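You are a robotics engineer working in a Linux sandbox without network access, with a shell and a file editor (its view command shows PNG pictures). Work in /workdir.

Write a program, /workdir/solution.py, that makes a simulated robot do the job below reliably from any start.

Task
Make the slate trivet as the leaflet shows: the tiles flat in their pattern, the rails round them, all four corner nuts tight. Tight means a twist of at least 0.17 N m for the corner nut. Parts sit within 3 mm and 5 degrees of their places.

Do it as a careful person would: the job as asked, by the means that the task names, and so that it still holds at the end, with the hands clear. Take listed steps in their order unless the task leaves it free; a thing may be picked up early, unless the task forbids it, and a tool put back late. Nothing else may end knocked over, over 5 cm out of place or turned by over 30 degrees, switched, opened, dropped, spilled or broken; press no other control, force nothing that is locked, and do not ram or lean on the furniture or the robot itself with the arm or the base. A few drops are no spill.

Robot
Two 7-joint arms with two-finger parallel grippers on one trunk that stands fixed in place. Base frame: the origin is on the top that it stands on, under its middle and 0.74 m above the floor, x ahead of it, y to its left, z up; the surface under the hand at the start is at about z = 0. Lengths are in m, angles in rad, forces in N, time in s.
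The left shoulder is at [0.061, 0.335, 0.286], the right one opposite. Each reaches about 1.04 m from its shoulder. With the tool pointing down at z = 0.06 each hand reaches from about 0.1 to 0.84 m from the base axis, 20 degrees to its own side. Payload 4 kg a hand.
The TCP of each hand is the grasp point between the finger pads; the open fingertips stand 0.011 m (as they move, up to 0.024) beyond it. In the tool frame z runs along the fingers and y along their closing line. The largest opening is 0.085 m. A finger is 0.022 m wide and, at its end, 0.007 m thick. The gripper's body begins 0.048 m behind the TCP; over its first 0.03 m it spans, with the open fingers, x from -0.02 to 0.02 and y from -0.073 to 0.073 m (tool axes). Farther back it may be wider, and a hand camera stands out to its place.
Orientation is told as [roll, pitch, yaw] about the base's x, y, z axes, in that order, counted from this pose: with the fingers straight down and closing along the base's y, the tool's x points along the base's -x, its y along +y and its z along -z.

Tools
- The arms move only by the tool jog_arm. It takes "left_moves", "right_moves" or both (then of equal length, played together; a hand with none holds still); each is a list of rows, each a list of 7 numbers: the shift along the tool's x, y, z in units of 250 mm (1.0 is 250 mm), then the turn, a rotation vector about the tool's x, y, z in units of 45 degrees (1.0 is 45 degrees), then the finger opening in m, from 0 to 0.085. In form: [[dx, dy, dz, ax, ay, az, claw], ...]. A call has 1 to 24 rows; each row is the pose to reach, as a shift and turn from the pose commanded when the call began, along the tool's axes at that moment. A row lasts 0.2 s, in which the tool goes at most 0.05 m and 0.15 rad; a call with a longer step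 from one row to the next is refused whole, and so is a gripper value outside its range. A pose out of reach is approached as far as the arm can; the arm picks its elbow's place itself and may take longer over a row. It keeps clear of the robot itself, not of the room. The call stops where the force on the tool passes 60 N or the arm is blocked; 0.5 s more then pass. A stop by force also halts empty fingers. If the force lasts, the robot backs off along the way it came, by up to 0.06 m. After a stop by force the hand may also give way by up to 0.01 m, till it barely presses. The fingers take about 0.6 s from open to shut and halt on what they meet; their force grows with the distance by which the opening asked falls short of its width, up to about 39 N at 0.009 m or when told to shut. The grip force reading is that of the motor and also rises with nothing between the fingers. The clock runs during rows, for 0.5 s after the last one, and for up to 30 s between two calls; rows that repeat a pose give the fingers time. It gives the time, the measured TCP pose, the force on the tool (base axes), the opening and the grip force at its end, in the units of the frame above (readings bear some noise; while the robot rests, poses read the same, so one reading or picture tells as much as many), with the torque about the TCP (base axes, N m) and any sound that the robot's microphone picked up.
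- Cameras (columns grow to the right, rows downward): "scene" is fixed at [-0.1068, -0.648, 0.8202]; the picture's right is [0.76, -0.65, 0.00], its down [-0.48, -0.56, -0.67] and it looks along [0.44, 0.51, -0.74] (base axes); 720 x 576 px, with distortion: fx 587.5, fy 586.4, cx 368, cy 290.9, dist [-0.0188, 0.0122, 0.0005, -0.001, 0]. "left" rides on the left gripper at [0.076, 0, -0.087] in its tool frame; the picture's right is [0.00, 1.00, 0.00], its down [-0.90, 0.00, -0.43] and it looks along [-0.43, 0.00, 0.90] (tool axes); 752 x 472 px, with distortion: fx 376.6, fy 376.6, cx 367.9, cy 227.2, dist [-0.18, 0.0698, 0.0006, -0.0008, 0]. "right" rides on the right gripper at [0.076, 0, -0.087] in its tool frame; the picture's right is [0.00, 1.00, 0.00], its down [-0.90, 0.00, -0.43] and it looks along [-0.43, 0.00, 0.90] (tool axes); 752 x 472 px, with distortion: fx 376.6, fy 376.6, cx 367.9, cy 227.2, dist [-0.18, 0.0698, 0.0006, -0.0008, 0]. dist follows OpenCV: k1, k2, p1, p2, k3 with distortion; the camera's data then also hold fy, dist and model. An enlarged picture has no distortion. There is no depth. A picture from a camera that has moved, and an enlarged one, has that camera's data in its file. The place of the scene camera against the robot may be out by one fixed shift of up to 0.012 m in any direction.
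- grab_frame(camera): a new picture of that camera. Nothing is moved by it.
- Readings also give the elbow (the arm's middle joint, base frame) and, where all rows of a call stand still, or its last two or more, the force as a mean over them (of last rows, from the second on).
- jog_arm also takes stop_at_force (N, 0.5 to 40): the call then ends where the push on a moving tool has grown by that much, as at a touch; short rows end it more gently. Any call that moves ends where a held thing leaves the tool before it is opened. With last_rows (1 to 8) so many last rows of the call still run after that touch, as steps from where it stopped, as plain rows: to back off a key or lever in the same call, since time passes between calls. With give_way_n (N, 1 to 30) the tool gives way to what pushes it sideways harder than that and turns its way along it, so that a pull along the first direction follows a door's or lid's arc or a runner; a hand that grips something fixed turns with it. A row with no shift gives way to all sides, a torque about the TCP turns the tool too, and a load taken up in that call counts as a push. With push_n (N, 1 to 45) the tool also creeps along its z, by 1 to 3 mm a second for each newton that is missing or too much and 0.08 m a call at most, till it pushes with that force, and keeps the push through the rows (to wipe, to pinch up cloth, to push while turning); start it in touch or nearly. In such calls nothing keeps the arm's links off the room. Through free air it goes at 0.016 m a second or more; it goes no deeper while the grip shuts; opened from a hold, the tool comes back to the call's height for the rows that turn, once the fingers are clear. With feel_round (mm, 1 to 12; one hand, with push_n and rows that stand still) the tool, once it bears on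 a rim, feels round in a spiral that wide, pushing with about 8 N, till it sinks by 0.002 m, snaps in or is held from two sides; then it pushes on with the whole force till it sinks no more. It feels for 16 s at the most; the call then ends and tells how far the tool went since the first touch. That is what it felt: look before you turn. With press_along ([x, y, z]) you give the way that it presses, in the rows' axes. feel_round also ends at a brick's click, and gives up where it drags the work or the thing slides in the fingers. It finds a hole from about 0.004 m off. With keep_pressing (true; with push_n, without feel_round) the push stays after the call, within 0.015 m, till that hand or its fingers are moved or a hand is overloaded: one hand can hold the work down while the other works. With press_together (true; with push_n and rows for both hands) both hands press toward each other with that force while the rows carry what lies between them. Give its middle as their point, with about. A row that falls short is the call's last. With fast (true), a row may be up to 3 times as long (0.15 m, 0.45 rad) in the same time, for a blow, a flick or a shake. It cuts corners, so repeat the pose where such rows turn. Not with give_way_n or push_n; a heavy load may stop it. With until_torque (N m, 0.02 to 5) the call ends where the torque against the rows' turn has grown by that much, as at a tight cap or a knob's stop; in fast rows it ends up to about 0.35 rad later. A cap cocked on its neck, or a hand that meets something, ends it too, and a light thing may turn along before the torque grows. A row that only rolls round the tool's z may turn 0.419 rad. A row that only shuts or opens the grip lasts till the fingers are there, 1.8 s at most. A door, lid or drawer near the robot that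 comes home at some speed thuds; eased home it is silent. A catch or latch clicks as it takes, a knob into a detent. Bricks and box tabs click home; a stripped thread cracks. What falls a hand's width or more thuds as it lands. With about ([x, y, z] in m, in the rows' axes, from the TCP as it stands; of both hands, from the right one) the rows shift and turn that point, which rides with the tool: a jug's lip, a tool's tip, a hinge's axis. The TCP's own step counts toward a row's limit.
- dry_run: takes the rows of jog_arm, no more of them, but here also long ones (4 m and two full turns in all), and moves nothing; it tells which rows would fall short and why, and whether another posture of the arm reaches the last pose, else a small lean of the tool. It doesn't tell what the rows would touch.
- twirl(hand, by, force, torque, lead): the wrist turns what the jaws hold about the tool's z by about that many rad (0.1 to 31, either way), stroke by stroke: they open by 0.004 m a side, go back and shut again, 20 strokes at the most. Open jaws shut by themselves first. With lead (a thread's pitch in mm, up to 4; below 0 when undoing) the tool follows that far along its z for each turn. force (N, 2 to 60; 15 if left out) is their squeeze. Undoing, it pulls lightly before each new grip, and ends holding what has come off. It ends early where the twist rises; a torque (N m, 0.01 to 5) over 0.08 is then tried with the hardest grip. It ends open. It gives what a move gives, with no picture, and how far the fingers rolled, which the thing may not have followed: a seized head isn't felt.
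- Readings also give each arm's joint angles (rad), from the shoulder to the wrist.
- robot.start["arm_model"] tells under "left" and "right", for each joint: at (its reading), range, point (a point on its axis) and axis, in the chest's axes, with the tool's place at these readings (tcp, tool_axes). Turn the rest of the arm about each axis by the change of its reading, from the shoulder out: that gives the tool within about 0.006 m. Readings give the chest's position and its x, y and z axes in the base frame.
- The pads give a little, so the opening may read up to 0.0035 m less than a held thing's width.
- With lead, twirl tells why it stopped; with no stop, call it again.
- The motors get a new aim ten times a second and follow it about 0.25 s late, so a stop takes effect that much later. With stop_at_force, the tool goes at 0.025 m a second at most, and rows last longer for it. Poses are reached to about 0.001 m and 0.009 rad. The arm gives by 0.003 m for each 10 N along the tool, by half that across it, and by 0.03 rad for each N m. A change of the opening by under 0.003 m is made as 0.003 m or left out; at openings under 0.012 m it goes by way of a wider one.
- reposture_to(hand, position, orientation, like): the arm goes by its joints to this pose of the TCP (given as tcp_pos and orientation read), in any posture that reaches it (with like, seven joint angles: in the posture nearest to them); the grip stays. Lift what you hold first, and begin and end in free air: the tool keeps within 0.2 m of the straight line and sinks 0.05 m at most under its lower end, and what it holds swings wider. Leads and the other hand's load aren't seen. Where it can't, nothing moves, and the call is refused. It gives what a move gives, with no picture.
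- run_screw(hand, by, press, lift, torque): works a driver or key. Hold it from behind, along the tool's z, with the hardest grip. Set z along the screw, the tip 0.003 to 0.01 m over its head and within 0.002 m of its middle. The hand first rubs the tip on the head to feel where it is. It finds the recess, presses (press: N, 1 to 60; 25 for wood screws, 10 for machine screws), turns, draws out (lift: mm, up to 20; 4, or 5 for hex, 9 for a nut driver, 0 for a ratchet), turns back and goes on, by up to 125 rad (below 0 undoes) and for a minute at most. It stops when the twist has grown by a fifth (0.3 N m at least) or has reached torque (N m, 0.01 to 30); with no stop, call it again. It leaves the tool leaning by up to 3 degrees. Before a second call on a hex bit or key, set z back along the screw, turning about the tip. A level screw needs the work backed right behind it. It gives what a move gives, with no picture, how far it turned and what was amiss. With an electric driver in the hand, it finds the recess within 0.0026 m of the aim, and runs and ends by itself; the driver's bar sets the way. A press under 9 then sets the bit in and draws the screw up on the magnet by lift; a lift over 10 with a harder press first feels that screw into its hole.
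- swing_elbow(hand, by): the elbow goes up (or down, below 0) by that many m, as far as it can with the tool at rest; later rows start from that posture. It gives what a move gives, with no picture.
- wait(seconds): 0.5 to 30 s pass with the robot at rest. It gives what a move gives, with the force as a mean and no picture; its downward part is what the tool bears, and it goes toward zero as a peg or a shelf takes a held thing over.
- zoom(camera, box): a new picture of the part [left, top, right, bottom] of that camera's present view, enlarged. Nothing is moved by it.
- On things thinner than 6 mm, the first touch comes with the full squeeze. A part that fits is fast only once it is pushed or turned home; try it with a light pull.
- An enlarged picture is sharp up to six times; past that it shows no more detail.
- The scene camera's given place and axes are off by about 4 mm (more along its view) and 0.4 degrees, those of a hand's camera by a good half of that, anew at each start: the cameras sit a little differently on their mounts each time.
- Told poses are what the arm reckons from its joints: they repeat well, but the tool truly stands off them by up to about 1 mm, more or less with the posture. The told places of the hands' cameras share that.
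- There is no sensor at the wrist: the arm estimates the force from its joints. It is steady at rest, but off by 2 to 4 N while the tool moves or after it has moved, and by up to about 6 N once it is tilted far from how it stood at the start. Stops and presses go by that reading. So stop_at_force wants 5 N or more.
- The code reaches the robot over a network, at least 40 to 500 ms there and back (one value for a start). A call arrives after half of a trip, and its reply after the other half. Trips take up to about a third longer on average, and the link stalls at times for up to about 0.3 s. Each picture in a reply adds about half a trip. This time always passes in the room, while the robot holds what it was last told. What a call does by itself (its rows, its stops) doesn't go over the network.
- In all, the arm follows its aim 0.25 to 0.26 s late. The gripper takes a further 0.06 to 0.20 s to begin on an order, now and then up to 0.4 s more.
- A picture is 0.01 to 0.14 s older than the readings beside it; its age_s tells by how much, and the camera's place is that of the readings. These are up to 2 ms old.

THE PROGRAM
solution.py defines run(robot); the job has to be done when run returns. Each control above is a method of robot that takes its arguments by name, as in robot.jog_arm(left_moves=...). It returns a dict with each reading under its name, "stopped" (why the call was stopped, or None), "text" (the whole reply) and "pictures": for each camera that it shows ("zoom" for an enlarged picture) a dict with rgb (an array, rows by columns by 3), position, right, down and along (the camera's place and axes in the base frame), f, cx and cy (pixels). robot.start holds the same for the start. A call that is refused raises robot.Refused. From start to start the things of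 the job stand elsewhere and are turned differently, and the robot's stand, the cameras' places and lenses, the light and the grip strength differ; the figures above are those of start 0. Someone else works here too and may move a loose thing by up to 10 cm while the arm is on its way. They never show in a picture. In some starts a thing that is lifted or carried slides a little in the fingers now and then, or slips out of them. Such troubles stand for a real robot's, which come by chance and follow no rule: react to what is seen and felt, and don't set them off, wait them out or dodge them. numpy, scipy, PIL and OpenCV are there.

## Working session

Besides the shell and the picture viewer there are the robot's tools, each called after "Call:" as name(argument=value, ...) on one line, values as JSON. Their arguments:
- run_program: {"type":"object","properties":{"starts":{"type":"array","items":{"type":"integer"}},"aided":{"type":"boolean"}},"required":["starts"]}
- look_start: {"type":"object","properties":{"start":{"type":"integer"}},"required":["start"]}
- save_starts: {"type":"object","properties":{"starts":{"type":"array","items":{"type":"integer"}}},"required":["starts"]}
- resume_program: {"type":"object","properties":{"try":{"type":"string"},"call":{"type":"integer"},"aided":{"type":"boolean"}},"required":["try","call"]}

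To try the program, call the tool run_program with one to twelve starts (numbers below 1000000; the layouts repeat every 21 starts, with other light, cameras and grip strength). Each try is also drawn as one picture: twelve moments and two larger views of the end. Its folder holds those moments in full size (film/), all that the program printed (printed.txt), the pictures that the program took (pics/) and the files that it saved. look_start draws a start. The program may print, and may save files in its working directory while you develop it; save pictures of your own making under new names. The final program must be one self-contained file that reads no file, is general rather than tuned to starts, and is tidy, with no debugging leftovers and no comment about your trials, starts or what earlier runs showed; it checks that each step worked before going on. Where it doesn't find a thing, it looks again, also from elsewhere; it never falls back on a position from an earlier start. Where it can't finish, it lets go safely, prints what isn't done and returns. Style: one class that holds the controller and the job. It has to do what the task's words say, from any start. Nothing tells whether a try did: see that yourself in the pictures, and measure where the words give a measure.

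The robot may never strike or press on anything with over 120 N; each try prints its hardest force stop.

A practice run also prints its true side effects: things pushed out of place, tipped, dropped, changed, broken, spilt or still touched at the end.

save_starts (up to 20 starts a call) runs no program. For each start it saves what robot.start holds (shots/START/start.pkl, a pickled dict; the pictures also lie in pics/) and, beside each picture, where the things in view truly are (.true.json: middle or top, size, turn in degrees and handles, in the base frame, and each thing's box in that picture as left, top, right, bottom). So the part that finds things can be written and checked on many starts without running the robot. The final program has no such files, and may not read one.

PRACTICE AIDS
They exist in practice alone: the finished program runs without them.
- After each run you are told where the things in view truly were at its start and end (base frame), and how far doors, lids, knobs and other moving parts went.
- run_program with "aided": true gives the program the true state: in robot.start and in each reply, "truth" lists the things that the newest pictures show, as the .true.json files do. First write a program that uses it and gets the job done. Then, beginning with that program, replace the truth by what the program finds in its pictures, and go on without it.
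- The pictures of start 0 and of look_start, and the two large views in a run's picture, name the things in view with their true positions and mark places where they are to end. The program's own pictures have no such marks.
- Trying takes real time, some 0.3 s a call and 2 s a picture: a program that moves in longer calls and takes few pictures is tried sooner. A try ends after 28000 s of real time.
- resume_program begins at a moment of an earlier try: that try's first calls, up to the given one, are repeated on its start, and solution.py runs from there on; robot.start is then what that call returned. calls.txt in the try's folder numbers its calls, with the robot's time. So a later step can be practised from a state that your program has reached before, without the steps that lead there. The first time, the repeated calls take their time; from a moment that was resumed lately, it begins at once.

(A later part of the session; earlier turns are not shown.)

```bash
cd /workdir && sed -n 340,410p src/a_head.py; cat src/d_arm.py
```

```text
def family(name):
    return "nut" if name in NUT_LIES else name.split(" on ")[0]


def leaflet_steps():
    """The leaflet's steps in their order, each with the seats of its parts in board axes."""
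    corner, half, end = FIELD_Y - TILE_INSET - CORNER_MIDDLE, FIELD_Y / 2, (FIELD_X + FIELD_Y) / 2
    steps = [[("long rail", pose(0, STUD_Y))],
             [("orange tile", pose(0, half, 0, np.pi / 4))],
             [("green tile", pose(half, 0, 0, np.pi / 4))],
             [("beige tile", pose(corner, corner, 0, np.pi)), ("beige tile", pose(corner, -corner, 0, np.pi / 2))],
             [("black tile", pose(end, half))],
             [("grey tile", pose(end, -half))],
             [("short rail", pose(STUD_X, 0, 0, np.pi / 2))],
             [("nut", pose(STUD_X, y, RAIL_HEIGHT)) for y in (STUD_Y, -STUD_Y)]]
    return [[empty_seat(name, pose(yaw=turn) @ place) for turn in (0, np.pi) for name, place in step] for step in steps]


def empty_seat(name, place):
    """A part's place and the pose that is aimed at; how it was laid, and how often that was redone or has failed.

    End tiles are first laid clear of the short rails, and the first of a pair against the long rail to leave room.
    """
    aside = {"black tile": pose(-0.0005, 0.001), "grey tile": pose(-0.0005)}.get(name, pose())
    return Item(name=name, place=place, frame=place @ aside, laid=None, done=False, rounds=0, failures=0)


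def loose_part(name, frame):
    """A part that lies about, how far away it was last seen from, and how often it has been slid or reached for."""
    return Item(name=name, frame=frame, distance=np.inf, slides=0, reaches=0, pressed=False)


def body(name, frame):
    return placed(KINDS[name].shape.body, frame)


def resting(name, frame, solids, margin):
    """How a part at this place comes to rest on the table and on solids; its underside counts wider by the margin."""
    underside = KINDS[name].shape.solids[0]
    points = level_grid(np.abs(underside.outline).max() + 0.004, 0.002)
    points = points[outside(prism(underside.outline, -1, 1), points) < margin]
    feet, heights = carry(levelled(frame, 0), points), np.zeros(len(points))
    for solid in solids:
        upward = solid.normals[:, 2] > 0.1
        tops = ((solid.offsets[upward] - feet @ solid.normals[upward].T) / solid.normals[upward, 2]).min(1)
        heights = np.maximum(heights, tops * (outside(solid, feet + np.outer(tops, UP)) < 1e-6))
    along, across, z = linprog(UP, -points - UP, -heights, bounds=(None, None)).x
    return levelled(frame, z) @ screw([0, 0, 0, np.arctan(across), -np.arctan(along), 0])


def nearest_turn(name, frame, reference):
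    """Of a part's poses that look the same, the one that is turned most like the reference."""
    period, turn = KINDS[name].period, heading(inverse(frame) @ reference)
    return frame @ pose(yaw=turn - wrap(turn, period) if period else turn)


def like_turns(name):
    """The turns after which a part looks the same."""
    return np.array([pose(yaw=turn) for turn in np.arange(0, TURN - 0.01, KINDS[name].period or TURN / 16)])


def ways_to_hold(name, most_tilt):
    """Tool poses in a part's axes: one row for each way to hold it, with all its turns that look the same."""
    sort = KINDS[name]
    return np.array([[turn @ pose(x, y, sort.tips, yaw)
                      @ pose(-FINGER_HALF * np.sin(np.clip(tilt, -0.55, 0.55)), 0, FINGER_HALF * abs(np.sin(tilt)))
                      @ tilted(tilt) @ pose(z=-tip_length(sort.width)) for turn in like_turns(name)]
                     for x, y, yaw in sort.grips for tilt in TILTS if abs(tilt) <= most_tilt])


def quarter_turn(name):
# ---------------------------------------------------------------- the arms
#
# A station tells a tool's pose as its arm sees it: bearing and distance of the wrist from the shoulder, height of
# the TCP, roll (0 with the camera on the far side), lean outward and lean sideways.

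BEARING, REACH, HEIGHT, ROLL, OUTWARD, SIDEWAYS = range(6)
EASY_POSTURE = np.array([0, 0.55, 0, 1.6, 0, np.pi - 2.15, 0])
JOINT_MARGINS = np.array([[0.1, 1.4, 0.1, 0.25, 0.1, 0.1, 0.1], [0.1, 0.65, 0.1, 0.02, 0.1, 0.1, 0.1]])


def tool_pose(readings, hand):
    turn = Rotation.from_euler("xyz", readings[f"{hand}_orientation"]).as_matrix()
    return stacked(turn, np.array(readings[f"{hand}_tcp_pos"], float)) @ TOOL_DOWN


def told_pose(tool):
    """Position and orientation of a tool in the robot's terms."""
    return tool[:3, 3].tolist(), Rotation.from_matrix((tool @ TOOL_DOWN)[:3, :3]).as_euler("xyz").tolist()


def make_arm(hand, start):
    """An arm's joints, its state, and its camera in tool axes."""
    model, chest = start["arm_model"][hand], np.array(start["chest position"], float)
    axes, points, tool = unit(np.array(model["axis"])), np.array(model["point"]), pose(*model["tcp"])
    tool[:3, :3] = Rotation.from_matrix(np.transpose(model["tool_axes"])).as_matrix()
    camera, aim = make_camera(start["pictures"][hand]), tool_pose(start, hand)
    camera.frame = inverse(aim) @ camera.frame
    block_fingers(camera, np.eye(4), WIDE_OPEN)
    arm = Item(hand=hand, chest=chest, axes=axes, points=points, zero=np.array(model["at"]), tool=tool,
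               limits=np.transpose(model["range"]) + JOINT_MARGINS * [[1], [-1]], sign=np.sign(axes[0, 2]),
               shoulder=chest + (*points[0, :2], points[1, 2]), aim=aim, claw=WIDE_OPEN, load=None, mishaps=[],
               camera=camera, mount=np.eye(4), tint=None, pairs=[], offsets=None)
    compare_camera(arm, aim, aim @ camera.frame)
    return arm


def compare_camera(arm, tool, told):
    """Fit how the told poses of a hand's camera and tool differ: by an offset in camera axes and one in base axes."""
    arm.pairs.append(np.c_[told[:3, :3], np.diag([1, 1, 0]), shortfall(tool @ arm.camera.frame, told).reshape(2, 3).T])
    rates, differences = np.hsplit(np.vstack(arm.pairs), [6])
    arm.offsets = np.linalg.solve(rates.T @ rates + 0.03 * np.eye(6), rates.T @ differences)


def camera_and_tool(arm, told):
    """Where a hand's camera and tool are by the camera's told pose, which is steadier than the readings."""
    shift, turn = arm.offsets[3:].T
    frame = stacked(Rotation.from_rotvec(-turn).as_matrix() @ told[:3, :3], told[:3, 3] - shift)
    return frame @ arm.mount, frame @ inverse(arm.camera.frame @ screw(arm.offsets[:3].T.ravel()))


def kinematics(arm, angles):
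    """For stacks of joint angles: a point on each joint's axis, the axes, and the tool's pose."""
    turn, shift, points, axes = np.tile(np.eye(3), (*angles.shape[:-1], 1, 1)), arm.chest, [], []
    for axis, point, by in zip(arm.axes, arm.points, np.moveaxis(angles - arm.zero, -1, 0)[..., None, None]):
        points.append(turn @ point + shift)
        axes.append(turn @ axis)
        cross = np.array([[0, -axis[2], axis[1]], [axis[2], 0, -axis[0]], [-axis[1], axis[0], 0]])
        turn = turn @ (np.eye(3) + np.sin(by) * cross + (1 - np.cos(by)) * (cross @ cross))
        shift = points[-1] - turn @ point
    return np.stack(points, -2), np.stack(axes, -2), stacked(turn, shift) @ arm.tool


def stacked(turns, shifts):
    frames = np.tile(np.eye(4), (*shifts.shape[:-1], 1, 1))
    frames[..., :3, :3], frames[..., :3, 3] = turns, shifts
    return frames


def shortfall(tools, goals):
    """The shifts and (small) turns that are missing from tools to goals."""
    turns = np.cross(tools[..., :3, :3], goals[..., :3, :3], axis=-2).sum(-1) / 2
    return np.concatenate([goals[..., :3, 3] - tools[..., :3, 3], turns], -1)


def follow(arm, angles, path):
    """The joint angles along a path of tool poses: the arm moves its joints as little as it can."""
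    out = []
    for goals in path:
        for _ in range(2):
            points, axes, tools = kinematics(arm, angles)
            rates = np.concatenate([np.cross(axes, tools[..., None, :3, 3] - points), axes], -1)
            pull = np.linalg.solve(rates.swapaxes(-1, -2) @ rates + 1e-5 * np.eye(6), shortfall(tools, goals)[..., None])
            angles = angles + np.clip((rates @ pull)[..., 0], -0.5, 0.5)
        out.append(angles)
    return np.array(out)


def reaches(arm, angles, goals, spare=0.0):
    """Whether these joint angles reach the goals and keep this far within their limits."""
    missed = np.abs(shortfall(kinematics(arm, angles)[2], goals)).max(-1)
    return (missed < 0.003) & ((angles > arm.limits[0] + spare) & (angles < arm.limits[1] - spare)).all(-1)


def about_vertical(angles):
    return Rotation.from_rotvec(np.outer(angles, UP))


def tools_at(arm, stations):
    bearing, reach, height, roll, outward, sideways = stations.reshape(-1, 6).T
    lean = Rotation.from_rotvec(np.c_[sideways, -outward, 0 * roll])
    turns = (about_vertical(bearing) * lean * about_vertical(np.pi + roll)).as_matrix() @ TOOL_DOWN[:3, :3]
    wrists = arm.shoulder[:2] + reach[:, None] * np.c_[np.cos(bearing), np.sin(bearing)]
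    return stacked(turns, np.c_[wrists + HAND_LENGTH * turns[:, :2, 2], height]).reshape(*stations.shape[:-1], 4, 4)


def stations_of(arm, tools):
    flat = tools.reshape(-1, 4, 4)
    wrists = flat[:, :3, 3] - HAND_LENGTH * flat[:, :3, 2] - arm.shoulder
    bearing = np.arctan2(wrists[:, 1], wrists[:, 0])
    local = about_vertical(-bearing).as_matrix() @ flat[:, :3, :3]
    lean = unit(np.cross(DOWN, local[:, :, 2])) * np.arccos(np.clip(-local[:, 2:, 2], -1, 1))
    upright = Rotation.from_rotvec(-lean).as_matrix() @ local
    return np.c_[bearing, np.hypot(*wrists[:, :2].T), flat[:, 2, 3], np.arctan2(upright[:, 1, 0], upright[:, 0, 0]),
                 -lean[:, 1], lean[:, 0]].reshape(*tools.shape[:-2], 6)


def postures(arm, stations):
    """The joint angles with which an arm, its elbow up at first, arrives at these stations."""
    angles = EASY_POSTURE + np.outer(stations[:, BEARING], np.eye(7)[0] * arm.sign)
    steps = np.linspace(stations_of(arm, kinematics(arm, angles)[2]), stations, 8)[[1, 2, 3, 4, 5, 6, 7, 7]]
    return follow(arm, angles, tools_at(arm, steps))[-1]


def leg(arm, start, end):
    """The stations, a row apart, on the straight way from one station to another."""
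    probe = tools_at(arm, np.linspace(start, end, 25))
    steps = shortfall(probe[:-1], probe[1:])
    rows = 24 * max(np.linalg.norm(steps[:, :3], axis=1).max() / ROW_SHIFT,
                    np.linalg.norm(steps[:, 3:], axis=1).max() / ROW_TURN)
    return np.linspace(start, end, int(np.ceil(rows - 0.01)) + 1)[1:]


def way_length(starts, ends):
    """About how many seconds the tool takes between stations."""
    return np.abs((ends - starts) * (2.5, 5, 5, 1.5, 1.5, 1.5)).max(-1)


def beads(a, b, count, radius):
    """Balls (x, y, z, radius) strung from a to b; a and b may be stacks of points."""
    a, b = np.asarray(a, float)[..., None, :], np.asarray(b, float)[..., None, :]
    centres = a + (b - a) * np.linspace(0, 1, count)[:, None]
    return np.concatenate([centres, np.full((*centres.shape[:-1], 1), radius)], -1)


def hand_balls(opening):
    """Balls that cover a gripper and its camera, in tool axes."""
    tip, side = tip_length(opening), opening / 2
    pairs = [(0.006, side + 0.004, tip - 0.005, 0.006), (-0.006, side + 0.004, tip - 0.005, 0.006),
             (0, side + 0.006, tip - 0.022, 0.012), (0, side + 0.016, tip - 0.052, 0.018),
             (0, 0.044 + 0.25 * side, -0.066, 0.020), (0, 0.02, -0.07, 0.026),
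             (0.082, 0.014, -0.098, 0.02), (0.082, 0.036, -0.098, 0.018), (0.055, 0.028, -0.15, 0.024)]
    single = [(0, 0, -0.1, 0.044), (-0.036, 0, -0.1, 0.018), (0, 0, -0.12, 0.054)]
    single += [(0, 0, -z, 0.048) for z in (0.15, 0.185, 0.22, 0.26)]
    return np.array(single + [(x, sign * y, z, radius) for x, y, z, radius in pairs for sign in (1, -1)])


def load_balls(name, grip):
    """Balls along the outline of a held part, in tool axes."""
    model = KINDS[name].shape
    ring = np.c_[model.outline, np.full(len(model.outline), model.top / 2)][::1 if KINDS[name].period else 6]
    points = np.vstack([np.linspace(a, b, 1 + int(np.linalg.norm(b - a) / 0.03), endpoint=False)
                        for a, b in zip(ring, np.roll(ring, -1, 0))])
    return np.c_[carry(inverse(grip), points), np.full(len(points), model.top / 2)]


def arm_balls(arm, angles, local):
    """Balls that cover an arm at stacks of joint angles, together with balls given in tool axes."""
    points, _, tools = kinematics(arm, angles)
    centres = local[:, :3] @ tools[..., :3, :3].swapaxes(-1, -2) + tools[..., None, :3, 3]
    hand = np.concatenate([centres, np.broadcast_to(local[:, 3:], (*centres.shape[:-1], 1))], -1)
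    shoulder, elbow, wrist = np.moveaxis(points[..., [1, 3, 5], :], -2, 0)
    return np.concatenate([beads(shoulder, elbow, 8, 0.058)[..., 3:, :], beads(elbow, wrist, 7, 0.054)[..., 1:, :], hand], -2)


def stand_balls(shoulders):
    """Balls that cover the columns of the arms and the mast between them."""
    columns = [beads(shoulder * (1, 1, 0), shoulder, 8, 0.054) for shoulder in shoulders]
    bracket = [beads((0.057, 0.012 * side, 0.09), (-0.11, 0.02 * side, 0.09), 10, 0.018) for side in (1, -1)]
    mast = [beads((0, 0, 0.005), (0, 0, 0.045), 3, 0.051), beads((0.015, 0, 0.12), (-0.17, 0, 0.85), 22, 0.03)]
    return np.vstack(columns + bracket + mast)


def furniture(leaflet, wall, shoulders):
    """The leaflet, the wall, and the room for a shelf along the wall wherever no arm stands close to it."""
    close = [x for x, y, _ in carry(inverse(wall), shoulders) if y > -0.25]
    spans = [(-3, min(close) - 0.55), (max(close) + 0.55, 3)] if close else [(-3, 3)]
    shelves = [prism(rectangle(*span, -SHELF_DEPTH, 0), SHELF_HEIGHT, 3) for span in spans]
    return [placed(LEAFLET, leaflet)] + [placed(solid, wall) for solid in [WALL, *shelves]]


def ball_gaps(balls, others):
    """How far each ball of a stack is from the nearest of the other balls."""
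    nearest = (cdist(balls[..., :3].reshape(-1, 3), others[:, :3]) - others[:, 3]).min(1)
    return nearest.reshape(balls.shape[:-1]) - balls[..., 3]


def lowest(balls):
    return (balls[..., 2] - balls[..., 3]).min(-1)
```

```bash
cd /workdir && sed -n 1,480p src/e_job.py
```

```text
# ---------------------------------------------------------------- the controller and the job

LOOK_HEIGHT, SURVEY_HEIGHT, PRESS_DEPTH = 0.07, 0.28, 0.0016
SNUG_TORQUE, FIRM_TORQUE = 0.19, 0.27
PART_NAMES, FLAT_LIES = [name for name in KINDS if family(name) == name], ("nut", "upturned nut")
TABLE = prism(rectangle(-3, 3, -3, 3), -1, 0)
CELLS = np.dstack(np.meshgrid(np.arange(-0.06, 1.2, 0.03), np.arange(-0.9, 0.9, 0.03), [0.0])).reshape(-1, 3)


class TrivetMaker:
    """Finds the kit on the table and puts it together in the leaflet's order.

    Whatever goes wrong on the way raises RuntimeError; the job then takes stock and goes on from what it sees.
    """

    def __init__(self, robot):
        self.robot, self.readings = robot, dict(robot.start)
        self.arms = [make_arm(hand, robot.start) for hand in HANDS]
        self.shoulders = np.array([arm.shoulder for arm in self.arms])
        self.stand = stand_balls(self.shoulders)
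        self.steps = leaflet_steps()
        self.seats = [seat for step in self.steps for seat in step]
        self.board = self.leaflet = self.wall = self.odds = self.active = self.lost = None
        self.board_in_doubt, self.inspected, self.detours, self.setbacks = False, False, 0, 0
        self.furniture, self.loose, self.phantoms, self.table_points = [], [], [], list(self.shoulders[:, :2])
        self.dice, self.troubles = np.random.default_rng(0), (RuntimeError, ValueError, robot.Refused)

    def say(self, text):
        print(f"{self.readings['clock']:7.1f} s  {text}")

    # ------------------------------------------------------------ controls

    def call(self, control, **arguments):
        reply = getattr(self.robot, control)(**arguments)
        self.readings.update(reply)
        return reply

    def read(self, arm, name):
        return np.array(self.readings[f"{arm.hand}_{name}"], float)

    def tool(self, arm):
        return tool_pose(self.readings, arm.hand)

    def station(self, arm):
        station, wrist = stations_of(arm, self.tool(arm)), arm.sign * self.read(arm, "joint angles")[6]
        station[ROLL] = wrist + wrap(station[ROLL] - wrist)
        return station

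    def other(self, arm):
        return self.arms[arm is self.arms[0]]

    def reckon(self, arm):
        """Keep track of the pose last commanded, from which rows count; the tool stands within a small step of it."""
        error = unscrew(inverse(arm.aim) @ self.tool(arm))
        arm.aim = arm.aim @ screw(error * np.where(np.abs(error) > np.repeat([0.001, 0.009], 3), 1, 0.25))

    def jog(self, arm, rows, **options):
        """Play rows of shifts, turns and openings; tells whether the hand stopped at a touch."""
        moves = np.round(np.array(rows) / [*ROW_UNITS, 1], 6).tolist()
        stopped = self.call("jog_arm", **{f"{arm.hand}_moves": moves}, **options)["stopped"]
        arm.aim = arm.aim @ screw(rows[-1][:6])
        self.reckon(arm)
        self.feel_load(arm)
        if stopped and not options:
            arm.mishaps.append(self.station(arm))
            raise RuntimeError(f"the {arm.hand} hand was stopped: {stopped}")
        return bool(stopped)

    def feel_load(self, arm):
        if arm.load and self.read(arm, "opening") < KINDS[arm.load.name].width - 0.006:
            self.lost = Item(name=arm.load.name, frame=self.tool(arm) @ inverse(arm.load.grip))
            arm.load = None
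            raise RuntimeError(f"the {self.lost.name} slipped out of the {arm.hand} hand")

    def play(self, arm, path, **options):
        """Go through tool poses; tells whether the hand stopped at a touch."""
        for first in range(0, len(path), MOST_ROWS):
            back, poses = inverse(arm.aim), path[first:first + MOST_ROWS]
            if self.jog(arm, [[*unscrew(back @ frame), arm.claw] for frame in poses], **options):
                return True
            if np.abs(shortfall(self.tool(arm), poses[-1]) / np.repeat([0.012, 0.04], 3)).max() > 1:
                arm.mishaps.append(stations_of(arm, poses[-1]))
                raise RuntimeError(f"the {arm.hand} hand fell short of its aim")
        return False

    def line(self, start, goal, step=ROW_SHIFT):
        change = unscrew(inverse(start) @ goal)
        count = 1 + int(max(np.linalg.norm(change[:3]) / step, np.linalg.norm(change[3:]) / ROW_TURN))
        return [start @ screw(change * k / count) for k in range(1, count + 1)]

    def move(self, arm, goal):
        self.play(arm, self.line(arm.aim, goal))

    def lift(self, arm, by):
        self.move(arm, raised(arm.aim, by))

    def lower(self, arm, height, force=8, line=UP):
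        """Go down a line slowly till the TCP is at this height; tells whether something was touched on the way."""
        goal = pose(*line * (height - arm.aim[2, 3]) / line[2]) @ arm.aim
        return self.play(arm, self.line(arm.aim, goal, 0.005), stop_at_force=force)

    def settle(self, arm, goal, within, points):
        """Go to a pose near by, so exactly that these points in tool axes are over their places.

        The arm moves in small steps, so it comes at the pose anew till that is so.
        """
        def miss():
            return np.hypot(*(carry(self.tool(arm), points) - carry(goal, points))[:, :2].T).max()

        self.move(arm, goal)
        for allowed in within + np.linspace(0, 0.0003, 7):
            if np.linalg.norm(self.read(arm, "ft_force")) > 12:
                arm.mishaps.append(self.station(arm))
                raise RuntimeError(f"the {arm.hand} hand touches something")
            if allowed - 0.0007 < miss() < allowed + 0.0005:
                self.snap(arm)
            if miss() < allowed:
                break
            side = self.dice.uniform(0, TURN)
            self.play(arm, [pose(0.003 * np.cos(side), 0.003 * np.sin(side), 0.002) @ goal @ pose(yaw=0.03), goal])

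    def set_claw(self, arm, opening):
        arm.claw = min(WIDE_OPEN, float(opening))
        self.jog(arm, [[0, 0, 0, 0, 0, 0, arm.claw]])

    # ------------------------------------------------------------ getting about

    def cover(self, arm):
        """Balls that cover the hand and what it holds, in tool axes."""
        hand = hand_balls(min(WIDE_OPEN, max(arm.claw, self.read(arm, "opening"))))
        return np.vstack([hand, load_balls(arm.load.name, arm.load.grip)]) if arm.load else hand

    def balls(self, arm):
        return arm_balls(arm, self.read(arm, "joint angles"), self.cover(arm))

    def sweep(self, arm, path):
        """The balls that an arm covers at each pose of a path from where it is: its elbow swings along."""
        return arm_balls(arm, follow(arm, self.read(arm, "joint angles"), path), self.cover(arm))

    def clearance(self, balls, others=None):
        """How far each set of balls stays from the furniture, the stand and other balls; fingertips get the least margin."""
        room = [outside(solid, balls[..., :3]) - balls[..., 3] for solid in self.furniture]
        room += [ball_gaps(balls, self.stand) - np.minimum(balls[..., 3] - 0.009, 0.008)]
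        room += [] if others is None else [ball_gaps(balls, others) - 0.02]
        return np.min(room, 0).min(-1)

    def effort(self, arm, tools, opening):
        """How awkward each of a stack of tool poses is for an arm; infinite where it can't take the pose."""
        flat = tools.reshape(-1, 4, 4)
        stations, costs = stations_of(arm, flat), np.full(len(flat), np.inf)
        near = (np.abs(stations[:, REACH] - 0.45) < 0.28) & (np.abs(stations[:, ROLL]) < 3.0)
        if near.any():
            stations = stations[near]
            angles = postures(arm, stations)
            balls = arm_balls(arm, angles, hand_balls(min(opening, WIDE_OPEN)))
            room, bulk = self.clearance(balls), balls[:, balls[0, :, 3] > 0.015]
            studs = np.c_[carry(self.board, [stud.corners[8:].mean(0) for stud in STUDS]), np.zeros(4)]
            good = reaches(arm, angles, flat[near], 0.025) & (room > 0.005)
            good &= (lowest(bulk) > 0.018) & (ball_gaps(bulk, studs).min(-1) > 0.003)
            good &= (outside(placed(FRAMED_BOARD, self.board), bulk[..., :3]) - bulk[..., 3]).min(-1) > -0.003
            rise = (TRAVEL_HEIGHT - lowest(balls)).clip(0)[:, None, None] * (0, 0, 1, 0)
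            good &= self.clearance(np.hstack([balls + rise / 2, balls + rise])) > -0.001
            excess = np.c_[0.04 - room, np.hypot(*stations[:, OUTWARD:].T), np.abs(stations[:, ROLL]) - 2.2,
                           np.abs(angles[:, 0]) - 1.8, 0.8 - angles[:, 3], angles[:, 3] - 2.3, 0.2 - angles[:, 5],
                           stations[:, REACH] - 0.7, 0.28 - np.hypot(*(flat[near, :2, 3] - self.other(arm).shoulder[:2]).T)]
            cost = excess.clip(0) @ (200, 10, 4, 12, 6, 12, 4, 500, 400)
            for mishap in arm.mishaps:
                cost += 12 * (way_length(mishap, stations) < 0.4)
            costs[near] = np.where(good, cost, np.inf)
        return costs.reshape(tools.shape[:-2])

    def approach_cost(self, arm, tools):
        return way_length(self.station(arm), stations_of(arm, tools)) + 5 * (arm is not self.active)

    def route(self, arm, end, others=None):
        """Tool poses that lead to a station clear of everything, and the balls that they sweep; None if there are none."""
        local, start, angles = self.cover(arm), self.station(arm), self.read(arm, "joint angles")
        lifted = np.array([start, end])
        for station, tool in zip(lifted, tools_at(arm, lifted)):
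            station[HEIGHT] += max(0, TRAVEL_HEIGHT - (carry(tool, local[:, :3])[:, 2] - local[:, 3]).min())
        for attempt in range(120):
            mix = np.sort(self.dice.uniform(-0.3, 1.3, (2, 6)), 0).clip(0, 1) if attempt > 3 else np.outer((0.2, 0.8), np.ones(6))
            vias = lifted[0] + mix * (lifted[1] - lifted[0])
            vias[:, HEIGHT] += (0, 0.04, 0.1, 0.2)[attempt % 4]
            vias += self.dice.normal(size=(2, 6)) * (0.3, 0.1, 0, 0.6, 0.15, 0.15) * min(1, max(0, attempt - 3) / 30)
            corners = [start, lifted[0], *(vias if attempt else []), lifted[1], end]
            legs = [leg(arm, a, b) for a, b in zip(corners, corners[1:])]
            path = tools_at(arm, np.vstack([start, *legs]))
            joints = follow(arm, angles, path)
            balls = arm_balls(arm, joints, local)
            room, up, down = self.clearance(balls, others), len(legs[0]), len(path) - len(legs[-1])
            if (reaches(arm, joints, path, -0.01)[1:].all() and lowest(balls[up:down]).min() > TRAVEL_HEIGHT - 0.006
                    and room[down - 1:].min() > -0.004 and room[up:down].min() > min(0.025, room[up], room[down - 1]) - 0.003):
                return Item(path=path[1:], balls=balls)
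        return None

    def travel(self, arm, goal, opening=None):
        """Take a hand to a tool pose anywhere, with the other arm out of its way."""
        self.active, arm.claw = arm, arm.claw if opening is None else min(WIDE_OPEN, opening)
        if not arm.load:
            self.straighten(arm)
        end, idle = stations_of(arm, goal), self.other(arm)
        route = self.route(arm, end)
        if route and not self.make_way(idle, route.balls.reshape(-1, 4)):
            route = self.route(arm, end, self.balls(idle))
        if route is None:
            arm.mishaps.append(end)
            self.make_way(arm, self.balls(idle) + (0, 0, 0, 0.15))
            self.straighten(arm, 0.55 if arm.load else 0)
            raise RuntimeError(f"the {arm.hand} hand has no clear way")
        self.play(arm, route.path)

    def make_way(self, arm, swept):
        """Park an arm clear of the balls that the other will sweep; tells whether it is clear."""
        if ball_gaps(self.balls(arm), swept).min() > 0.05:
            return True
        self.straighten(arm)
        here, gap = self.station(arm), ball_gaps(self.balls(arm), swept).min()
        for count, bearing, near, high in ((300, 1.6, 0.27, 0.42), (900, 1.9, 0.19, 0.55)):
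            parks = self.dice.uniform((-bearing, near, 0.15, -2.2, 0, 0), (bearing, 0.5, high, 2.2, 0, 0), (count, 6))
            parks[::2, ROLL] = np.clip(here[ROLL], -2, 2)
            balls = arm_balls(arm, postures(arm, parks), self.cover(arm))
            room, over_board = (np.array([ball_gaps(park, others).min() for park in balls])
                                for others in (swept, np.c_[self.board[None, :3, 3], 0.2]))
            cost = self.effort(arm, tools_at(arm, parks), WIDE_OPEN) + way_length(here, parks)
            cost += 60 * (0.2 - room).clip(0) + 20 * (0.2 - over_board).clip(0) + np.where(room > max(0.025, gap), 0, np.inf)
            for index in np.argsort(cost)[:min(4, np.isfinite(cost).sum())]:
                route = self.route(arm, parks[index], self.balls(self.other(arm)))
                if route:
                    self.play(arm, route.path)
                    return True
        return gap > 0.025

    def clear_path(self, arm, path):
        """Make sure that an arm has room to follow a path of tool poses."""
        balls = self.sweep(arm, path)
        if self.clearance(balls).min() < -0.012 or not self.make_way(self.other(arm), balls.reshape(-1, 4)):
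            arm.mishaps.append(stations_of(arm, path[-1]))
            raise RuntimeError(f"the {arm.hand} arm has no room to go on")

    def straighten(self, arm, allowed=0.55):
        """Bring an arm back to its elbow-up posture if it has strayed from that."""
        if np.abs(postures(arm, self.station(arm)[None])[0] - self.read(arm, "joint angles")).max() < allowed:
            return
        if self.station(arm)[HEIGHT] < 0.13:
            self.lift(arm, 0.14 - self.station(arm)[HEIGHT])
        here, angles = self.station(arm), self.read(arm, "joint angles")
        ends = here + self.dice.normal(size=(150, 6)) * (0.3, 0.08, 0.05, 0.3, 0, 0)
        ends = ends.clip((-1.5, 0.3, 0.16, -2.6, 0, 0), (1.5, 0.62, 0.38, 2.6, 0, 0))
        goals = postures(arm, ends)
        balls = arm_balls(arm, np.linspace(angles, goals, 20), self.cover(arm))
        room = self.clearance(balls, self.balls(self.other(arm)))
        good = (room.min(0) > np.minimum(0.02, room[0] - 0.003)) & (lowest(balls).min(0) > TRAVEL_HEIGHT)
        cost = np.abs(goals - angles).max(1) + 30 * (0.06 - room.min(0)).clip(0) + np.where(good, 0, np.inf)
        cost += self.effort(arm, tools_at(arm, ends), WIDE_OPEN) / 5
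        for index in np.argsort(cost)[:min(4, np.isfinite(cost).sum())]:
            position, orientation = told_pose(tools_at(arm, ends[index]))
            with suppress(self.robot.Refused):
                self.call("reposture_to", hand=arm.hand, position=position, orientation=orientation, like=goals[index].tolist())
                self.reckon(arm)
                return

    # ------------------------------------------------------------ looking

    def view_of(self, picture, arm=None):
        """A picture of an arm's camera, or of the scene camera, with what the robot itself hides marked."""
        view = make_view(picture)
        view.told, view.trust = view.frame, 1.0 if arm else 0.15
        block_balls(view, np.vstack([self.balls(other) for other in self.arms if other is not arm]))
        if arm:
            view.frame = camera_and_tool(arm, view.told)[0]
            block_fingers(view, self.tool(arm), min(WIDE_OPEN, self.read(arm, "opening")))
        view.tint = table_tint(view)
        if arm:
            arm.tint = view.tint if arm.tint is None else arm.tint
            view.tint[1:] = arm.tint[1:]
        return view

    def snap(self, arm):
        """Take a picture with a hand's camera, and sharpen the readings of that hand's pose by the camera's."""
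        picture = self.call("grab_frame", camera=arm.hand)["pictures"][arm.hand]
        told = make_camera(picture).frame
        compare_camera(arm, self.tool(arm), told)
        self.readings.update(zip((f"{arm.hand}_tcp_pos", f"{arm.hand}_orientation"), told_pose(camera_and_tool(arm, told)[1])))
        return picture

    def look(self, arm):
        return self.view_of(self.snap(arm), arm)

    def masked(self, view):
        """A view without the robot's stand and the leaflet, whose drawings look like parts."""
        view = Item(**{**vars(view), "blocked": view.blocked.copy()})
        block_balls(view, self.stand)
        block_out(view, placed(LEAFLET, self.leaflet).corners, 2)
        return view

    def laid_parts(self):
        return [seat for seat in self.seats if seat.laid is not None]

    def assembly(self):
        """The board with all that has been laid on it, as one model."""
        model = joined([(BOARD, np.eye(4))] + [(KINDS[seat.name].shape, seat.laid) for seat in self.laid_parts()])
        model.solids += STUDS
        return model

    def things(self, but=None):
        """The name and solid of everything on the table but one loose part."""
        return ([("board", placed(BOARD.body, self.board))]
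                + [(seat.name, body(seat.name, self.board @ seat.laid)) for seat in self.laid_parts()]
                + [(part.name, body(part.name, part.frame)) for part in self.loose if part is not but])

    def clutter(self, but=None):
        return [solid for _, solid in self.things(but)] + [placed(stud, self.board) for stud in STUDS]

    def free_seats(self, name):
        return [seat for seat in self.seats if seat.name == family(name) and seat.laid is None]

    def on_board(self, part):
        return outside(prism(BOARD.outline, -1, 1), carry(inverse(self.board), part.frame[:3, 3])) < 0

    def in_work_area(self, part):
        """Whether a part is between the robot's stand and the wall; beyond the table, floor tiles look like parts."""
        return part.frame[0, 3] > CELLS[0, 0] and outside(placed(WALL, self.wall), part.frame[:3, 3]) > 0

    def wanted(self, name):
        """How many parts of a kind must be lying about."""
        return len(self.free_seats(name)) - sum(family(arm.load.name) == family(name) for arm in self.arms if arm.load)

    def known(self, name):
        return [part for part in self.loose if family(part.name) == family(name)]

    def forget(self, *parts):
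        self.loose = [other for other in self.loose if not any(other is part for part in parts)]

    def dismiss(self, part):
        """A part can't be felt where it seemed to lie: it has to be looked for elsewhere."""
        self.forget(part)
        self.lost = part
        self.phantoms.append(part.frame[:3, 3])

    def locate_board(self, view, blockers=(), guesses=None):
        """Measure the board anew; what lies on it goes along."""
        model, snug, results = self.assembly(), (0.0015, 0.0015, 0.001, 0.003, 0.003, 0.008), []
        blockers = [*blockers, placed(LEAFLET, self.leaflet)]
        for guess in guesses or [levelled(self.board, BOARD_HEIGHT)]:
            results.append(fit(view, model, guess, snug, blockers))
            if results[-1].share < 0.6:
                rough = fit(view, model, guess, (0.008, 0.008, 0, 0, 0, 0.05), blockers)
                results.append(fit(view, model, rough.frame, snug, blockers))
        best = max(results, key=lambda result: result.share * (result.seen > 30))
        self.board_in_doubt = best.share < 0.55 or best.seen <= 30
        if self.board_in_doubt:
            raise RuntimeError("the board isn't where it was")
        for part in filter(self.on_board, self.loose):
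            part.frame = best.frame @ inverse(self.board) @ part.frame
        self.board = best.frame

    def match(self, view, part, guess, reach):
        """Fit a part near a guess; the merit is 0 if it isn't there."""
        sort, loose = KINDS[part.name], float(askew(guess))
        lever = np.abs(sort.shape.outline).max() if sort.period else np.inf
        slack = (reach * (2 if part.name.endswith("rail") else 1), reach, 0.0015 * loose, 0.05 * loose,
                 0.002 / lever * loose, 0.6 * reach / lever)
        result = fit(view, sort.shape, guess, slack, self.clutter(part))
        hue = hue_fit(view, part.name, result.frame)
        least = np.interp(hue, (0.4, 0.8), (0.93, 0.55) if sort.shape.plain else (0.8, 0.62))
        result.merit = result.support * (0.4 + 0.6 * hue) * (1 - 15 * reach) * (result.whole > 0.2 and result.share > least)
        return result

    def rests(self, part, frame):
        """The ways in which a part may have come to rest at about this place."""
        solids = [solid for _, solid in self.things(part)]
        narrow, wide = (resting(part.name, frame, solids, margin) for margin in (-0.003, 0.002))
        return [narrow] if np.allclose(narrow, wide, atol=0.002) else [narrow, wide]

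    def spot(self, view, part, guesses=()):
        """Measure a part where it is thought to lie; tells whether it is there."""
        guesses = [rest for guess in (part.frame, *guesses) for rest in [guess] + (self.rests(part, guess) if askew(guess) else [])]
        best = max((self.match(view, part, guess, reach) for guess in guesses for reach in (0.0015, 0.005)),
                   key=lambda result: result.merit)
        if best.merit:
            part.frame, part.distance = best.frame, np.linalg.norm(best.frame[:3, 3] - view.frame[:3, 3])
        return best.merit > 0

    def strays(self, view, name, middle, radius):
        """Where a picture may show a part that lies on others or has fallen over: each time its merit, and the part."""
        part, sort, things = loose_part(name, None), KINDS[name], self.things()
        guesses = [self.board @ raised(seat.frame, rise) for seat in self.free_seats(name) for rise in (0, sort.release)
                   if not sort.shape.plain and name == seat.name]
        # Its patch of colour tells little of how a nut on its rim is turned.
        turns, least = (8, 0.48) if name == "tipped nut" else (1, 0.22 if sort.shape.plain else 0.32)
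        for level in (0.004, BOARD_HEIGHT + 0.002, BOARD_HEIGHT + 0.014):
            for place, turn in itertools.product(stray_places(view, name, level, middle, radius, things), range(turns)):
                for rest in self.rests(part, place @ pose(yaw=turn * TURN / turns)):
                    if abs(rest[2, 3] - level) < 0.012:
                        guesses += self.rests(part, self.match(view, part, rest, 0.006).frame)
        for result in [self.match(view, part, guess, 0.002) for guess in guesses if guess[2, 2] > 0.87]:
            merit = result.merit * result.whole * (0.75 if askew(result.frame) else 1)
            touching = gaps([body(name, result.frame)], [solid for _, solid in things])[0] < 0.01
            fallen_over = (name not in PART_NAMES and result.share > 0.8
                           and colour_fit(view, name, result.frame)[2] > (0.6 if name in STANDING else 0.7))
            if (merit > least and (touching or fallen_over) and self.in_work_area(result)
                    and not any(apart(result, other) < 0.015 for other in self.known(name))
                    and not any(np.linalg.norm(result.frame[:3, 3] - place) < 0.004 for place in self.phantoms)):
                yield merit, loose_part(name, result.frame)

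    def find_stray(self, view, name, middle, radius):
        """Note the likeliest place of a part that doesn't lie as parts do at the start."""
        view = self.masked(view)
        found = [pair for lie in KINDS if family(lie) == family(name) for pair in self.strays(view, lie, middle, radius)]
        if found:
            self.loose.append(max(found, key=lambda pair: pair[0])[1])

    def notice(self, view, middle, radius):
        """Note the parts that a picture shows lying on the table round a point."""
        view = self.masked(view)
        block_out(view, carry(self.board, prism(BOARD.outline, -0.012, 0).corners))
        found = find_parts(view, [name for name in PART_NAMES if self.wanted(name)], middle, radius)
        found = [part for part in found if self.in_work_area(part) and not self.on_board(part)]
        for part in found:
            part.distance = np.linalg.norm(part.frame[:3, 3] - view.frame[:3, 3])
            same = next((old for old in self.known(part.name) if apart(old, part) < 0.015), None)
            if same is None:
                # A stretch of a long rail looks like a short one.
                if any(overlap(old, part) and self.match(view, old, old.frame, 0.0015).merit
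                       for old in self.known("long rail") if part.name != old.name):
                    continue
                self.forget(*[old for old in self.loose if overlap(old, part)])
                unseen = [old for old in self.known(part.name) if all(apart(old, new) > 0.015 for new in found)]
                if unseen and len(self.known(part.name)) >= self.wanted(part.name):
                    self.forget(min(unseen, key=lambda old: apart(old, part)))
                self.loose.append(part)
            elif part.distance < same.distance or apart(same, part) > 0.003:
                same.frame, same.distance = nearest_turn(part.name, part.frame, same.frame), part.distance
                self.table_points.append(part.frame[:2, 3])

    def lookouts(self, height):
        """Poses from which a hand can survey the table, each with the cells that it would see."""
        stances = [(reach, roll, 0) for reach in (0.3, 0.43, 0.56, 0.68) for roll in (-2.3, -1.2, 0, 1.2, 2.3)] + [(0.66, 0, 0.5)]
        stations = np.array([(bearing, reach, height, roll, lean, 0) for bearing in np.arange(-1.6, 1.7, 0.32)
                             for reach, roll, lean in stances])
        out = []
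        for arm in self.arms:
            tools = tools_at(arm, stations)
            for tool, cost in zip(tools, self.effort(arm, tools, WIDE_OPEN)):
                if np.isfinite(cost) and np.linalg.norm(tool[:2, 3] - self.board[:2, 3]) < 0.6:
                    seen = self.shows(Item(**{**vars(arm.camera), "frame": tool @ arm.camera.frame}))
                    out.append(Item(arm=arm, tool=tool, cost=cost, seen=seen))
        return out

    def shows(self, view):
        eye = view.frame[:3, 3]
        return (in_sight(view, project(view, CELLS), 25) & (unit(eye - CELLS)[:, 2] > 0.6)
                & ~hides(placed(LEAFLET, self.leaflet), CELLS, eye))

    def odds_round(self, frame, spread):
        """How likely a part is in each cell of the table, if it lies about this far from a place."""
        odds = np.exp(-(np.linalg.norm(CELLS[:, :2] - frame[:2, 3], axis=1) / spread) ** 4) + 0.003
        return odds * (outside(placed(WALL, self.wall), CELLS) > 0.01)

    def survey(self, names, odds, most_views, height=SURVEY_HEIGHT):
        """Look over the table till all parts of these kinds are known; the odds go down where it has been searched."""
        lookouts = self.lookouts(height)
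        for _ in range(min(most_views, len(lookouts))):
            if all(len(self.known(name)) >= self.wanted(name) for name in names):
                return
            gains = [odds @ out.seen / (10 + out.cost + self.approach_cost(out.arm, out.tool)) for out in lookouts]
            best = lookouts.pop(int(np.argmax(gains * self.dice.uniform(0.9, 1, len(gains)))))
            odds[best.seen] *= 0.6
            self.travel(best.arm, best.tool, WIDE_OPEN)
            view = self.look(best.arm)
            middle = view.frame[:2, 3] + 0.12 * view.frame[:2, 2]
            self.notice(view, middle, 1.7 * height)
            if len(names) == 1 and len(self.known(names[0])) < self.wanted(names[0]):
                self.find_stray(view, names[0], middle, height)
            odds[self.shows(self.masked(view))] *= 0.4

    # ------------------------------------------------------------ getting to know the place

    def find_room(self):
```

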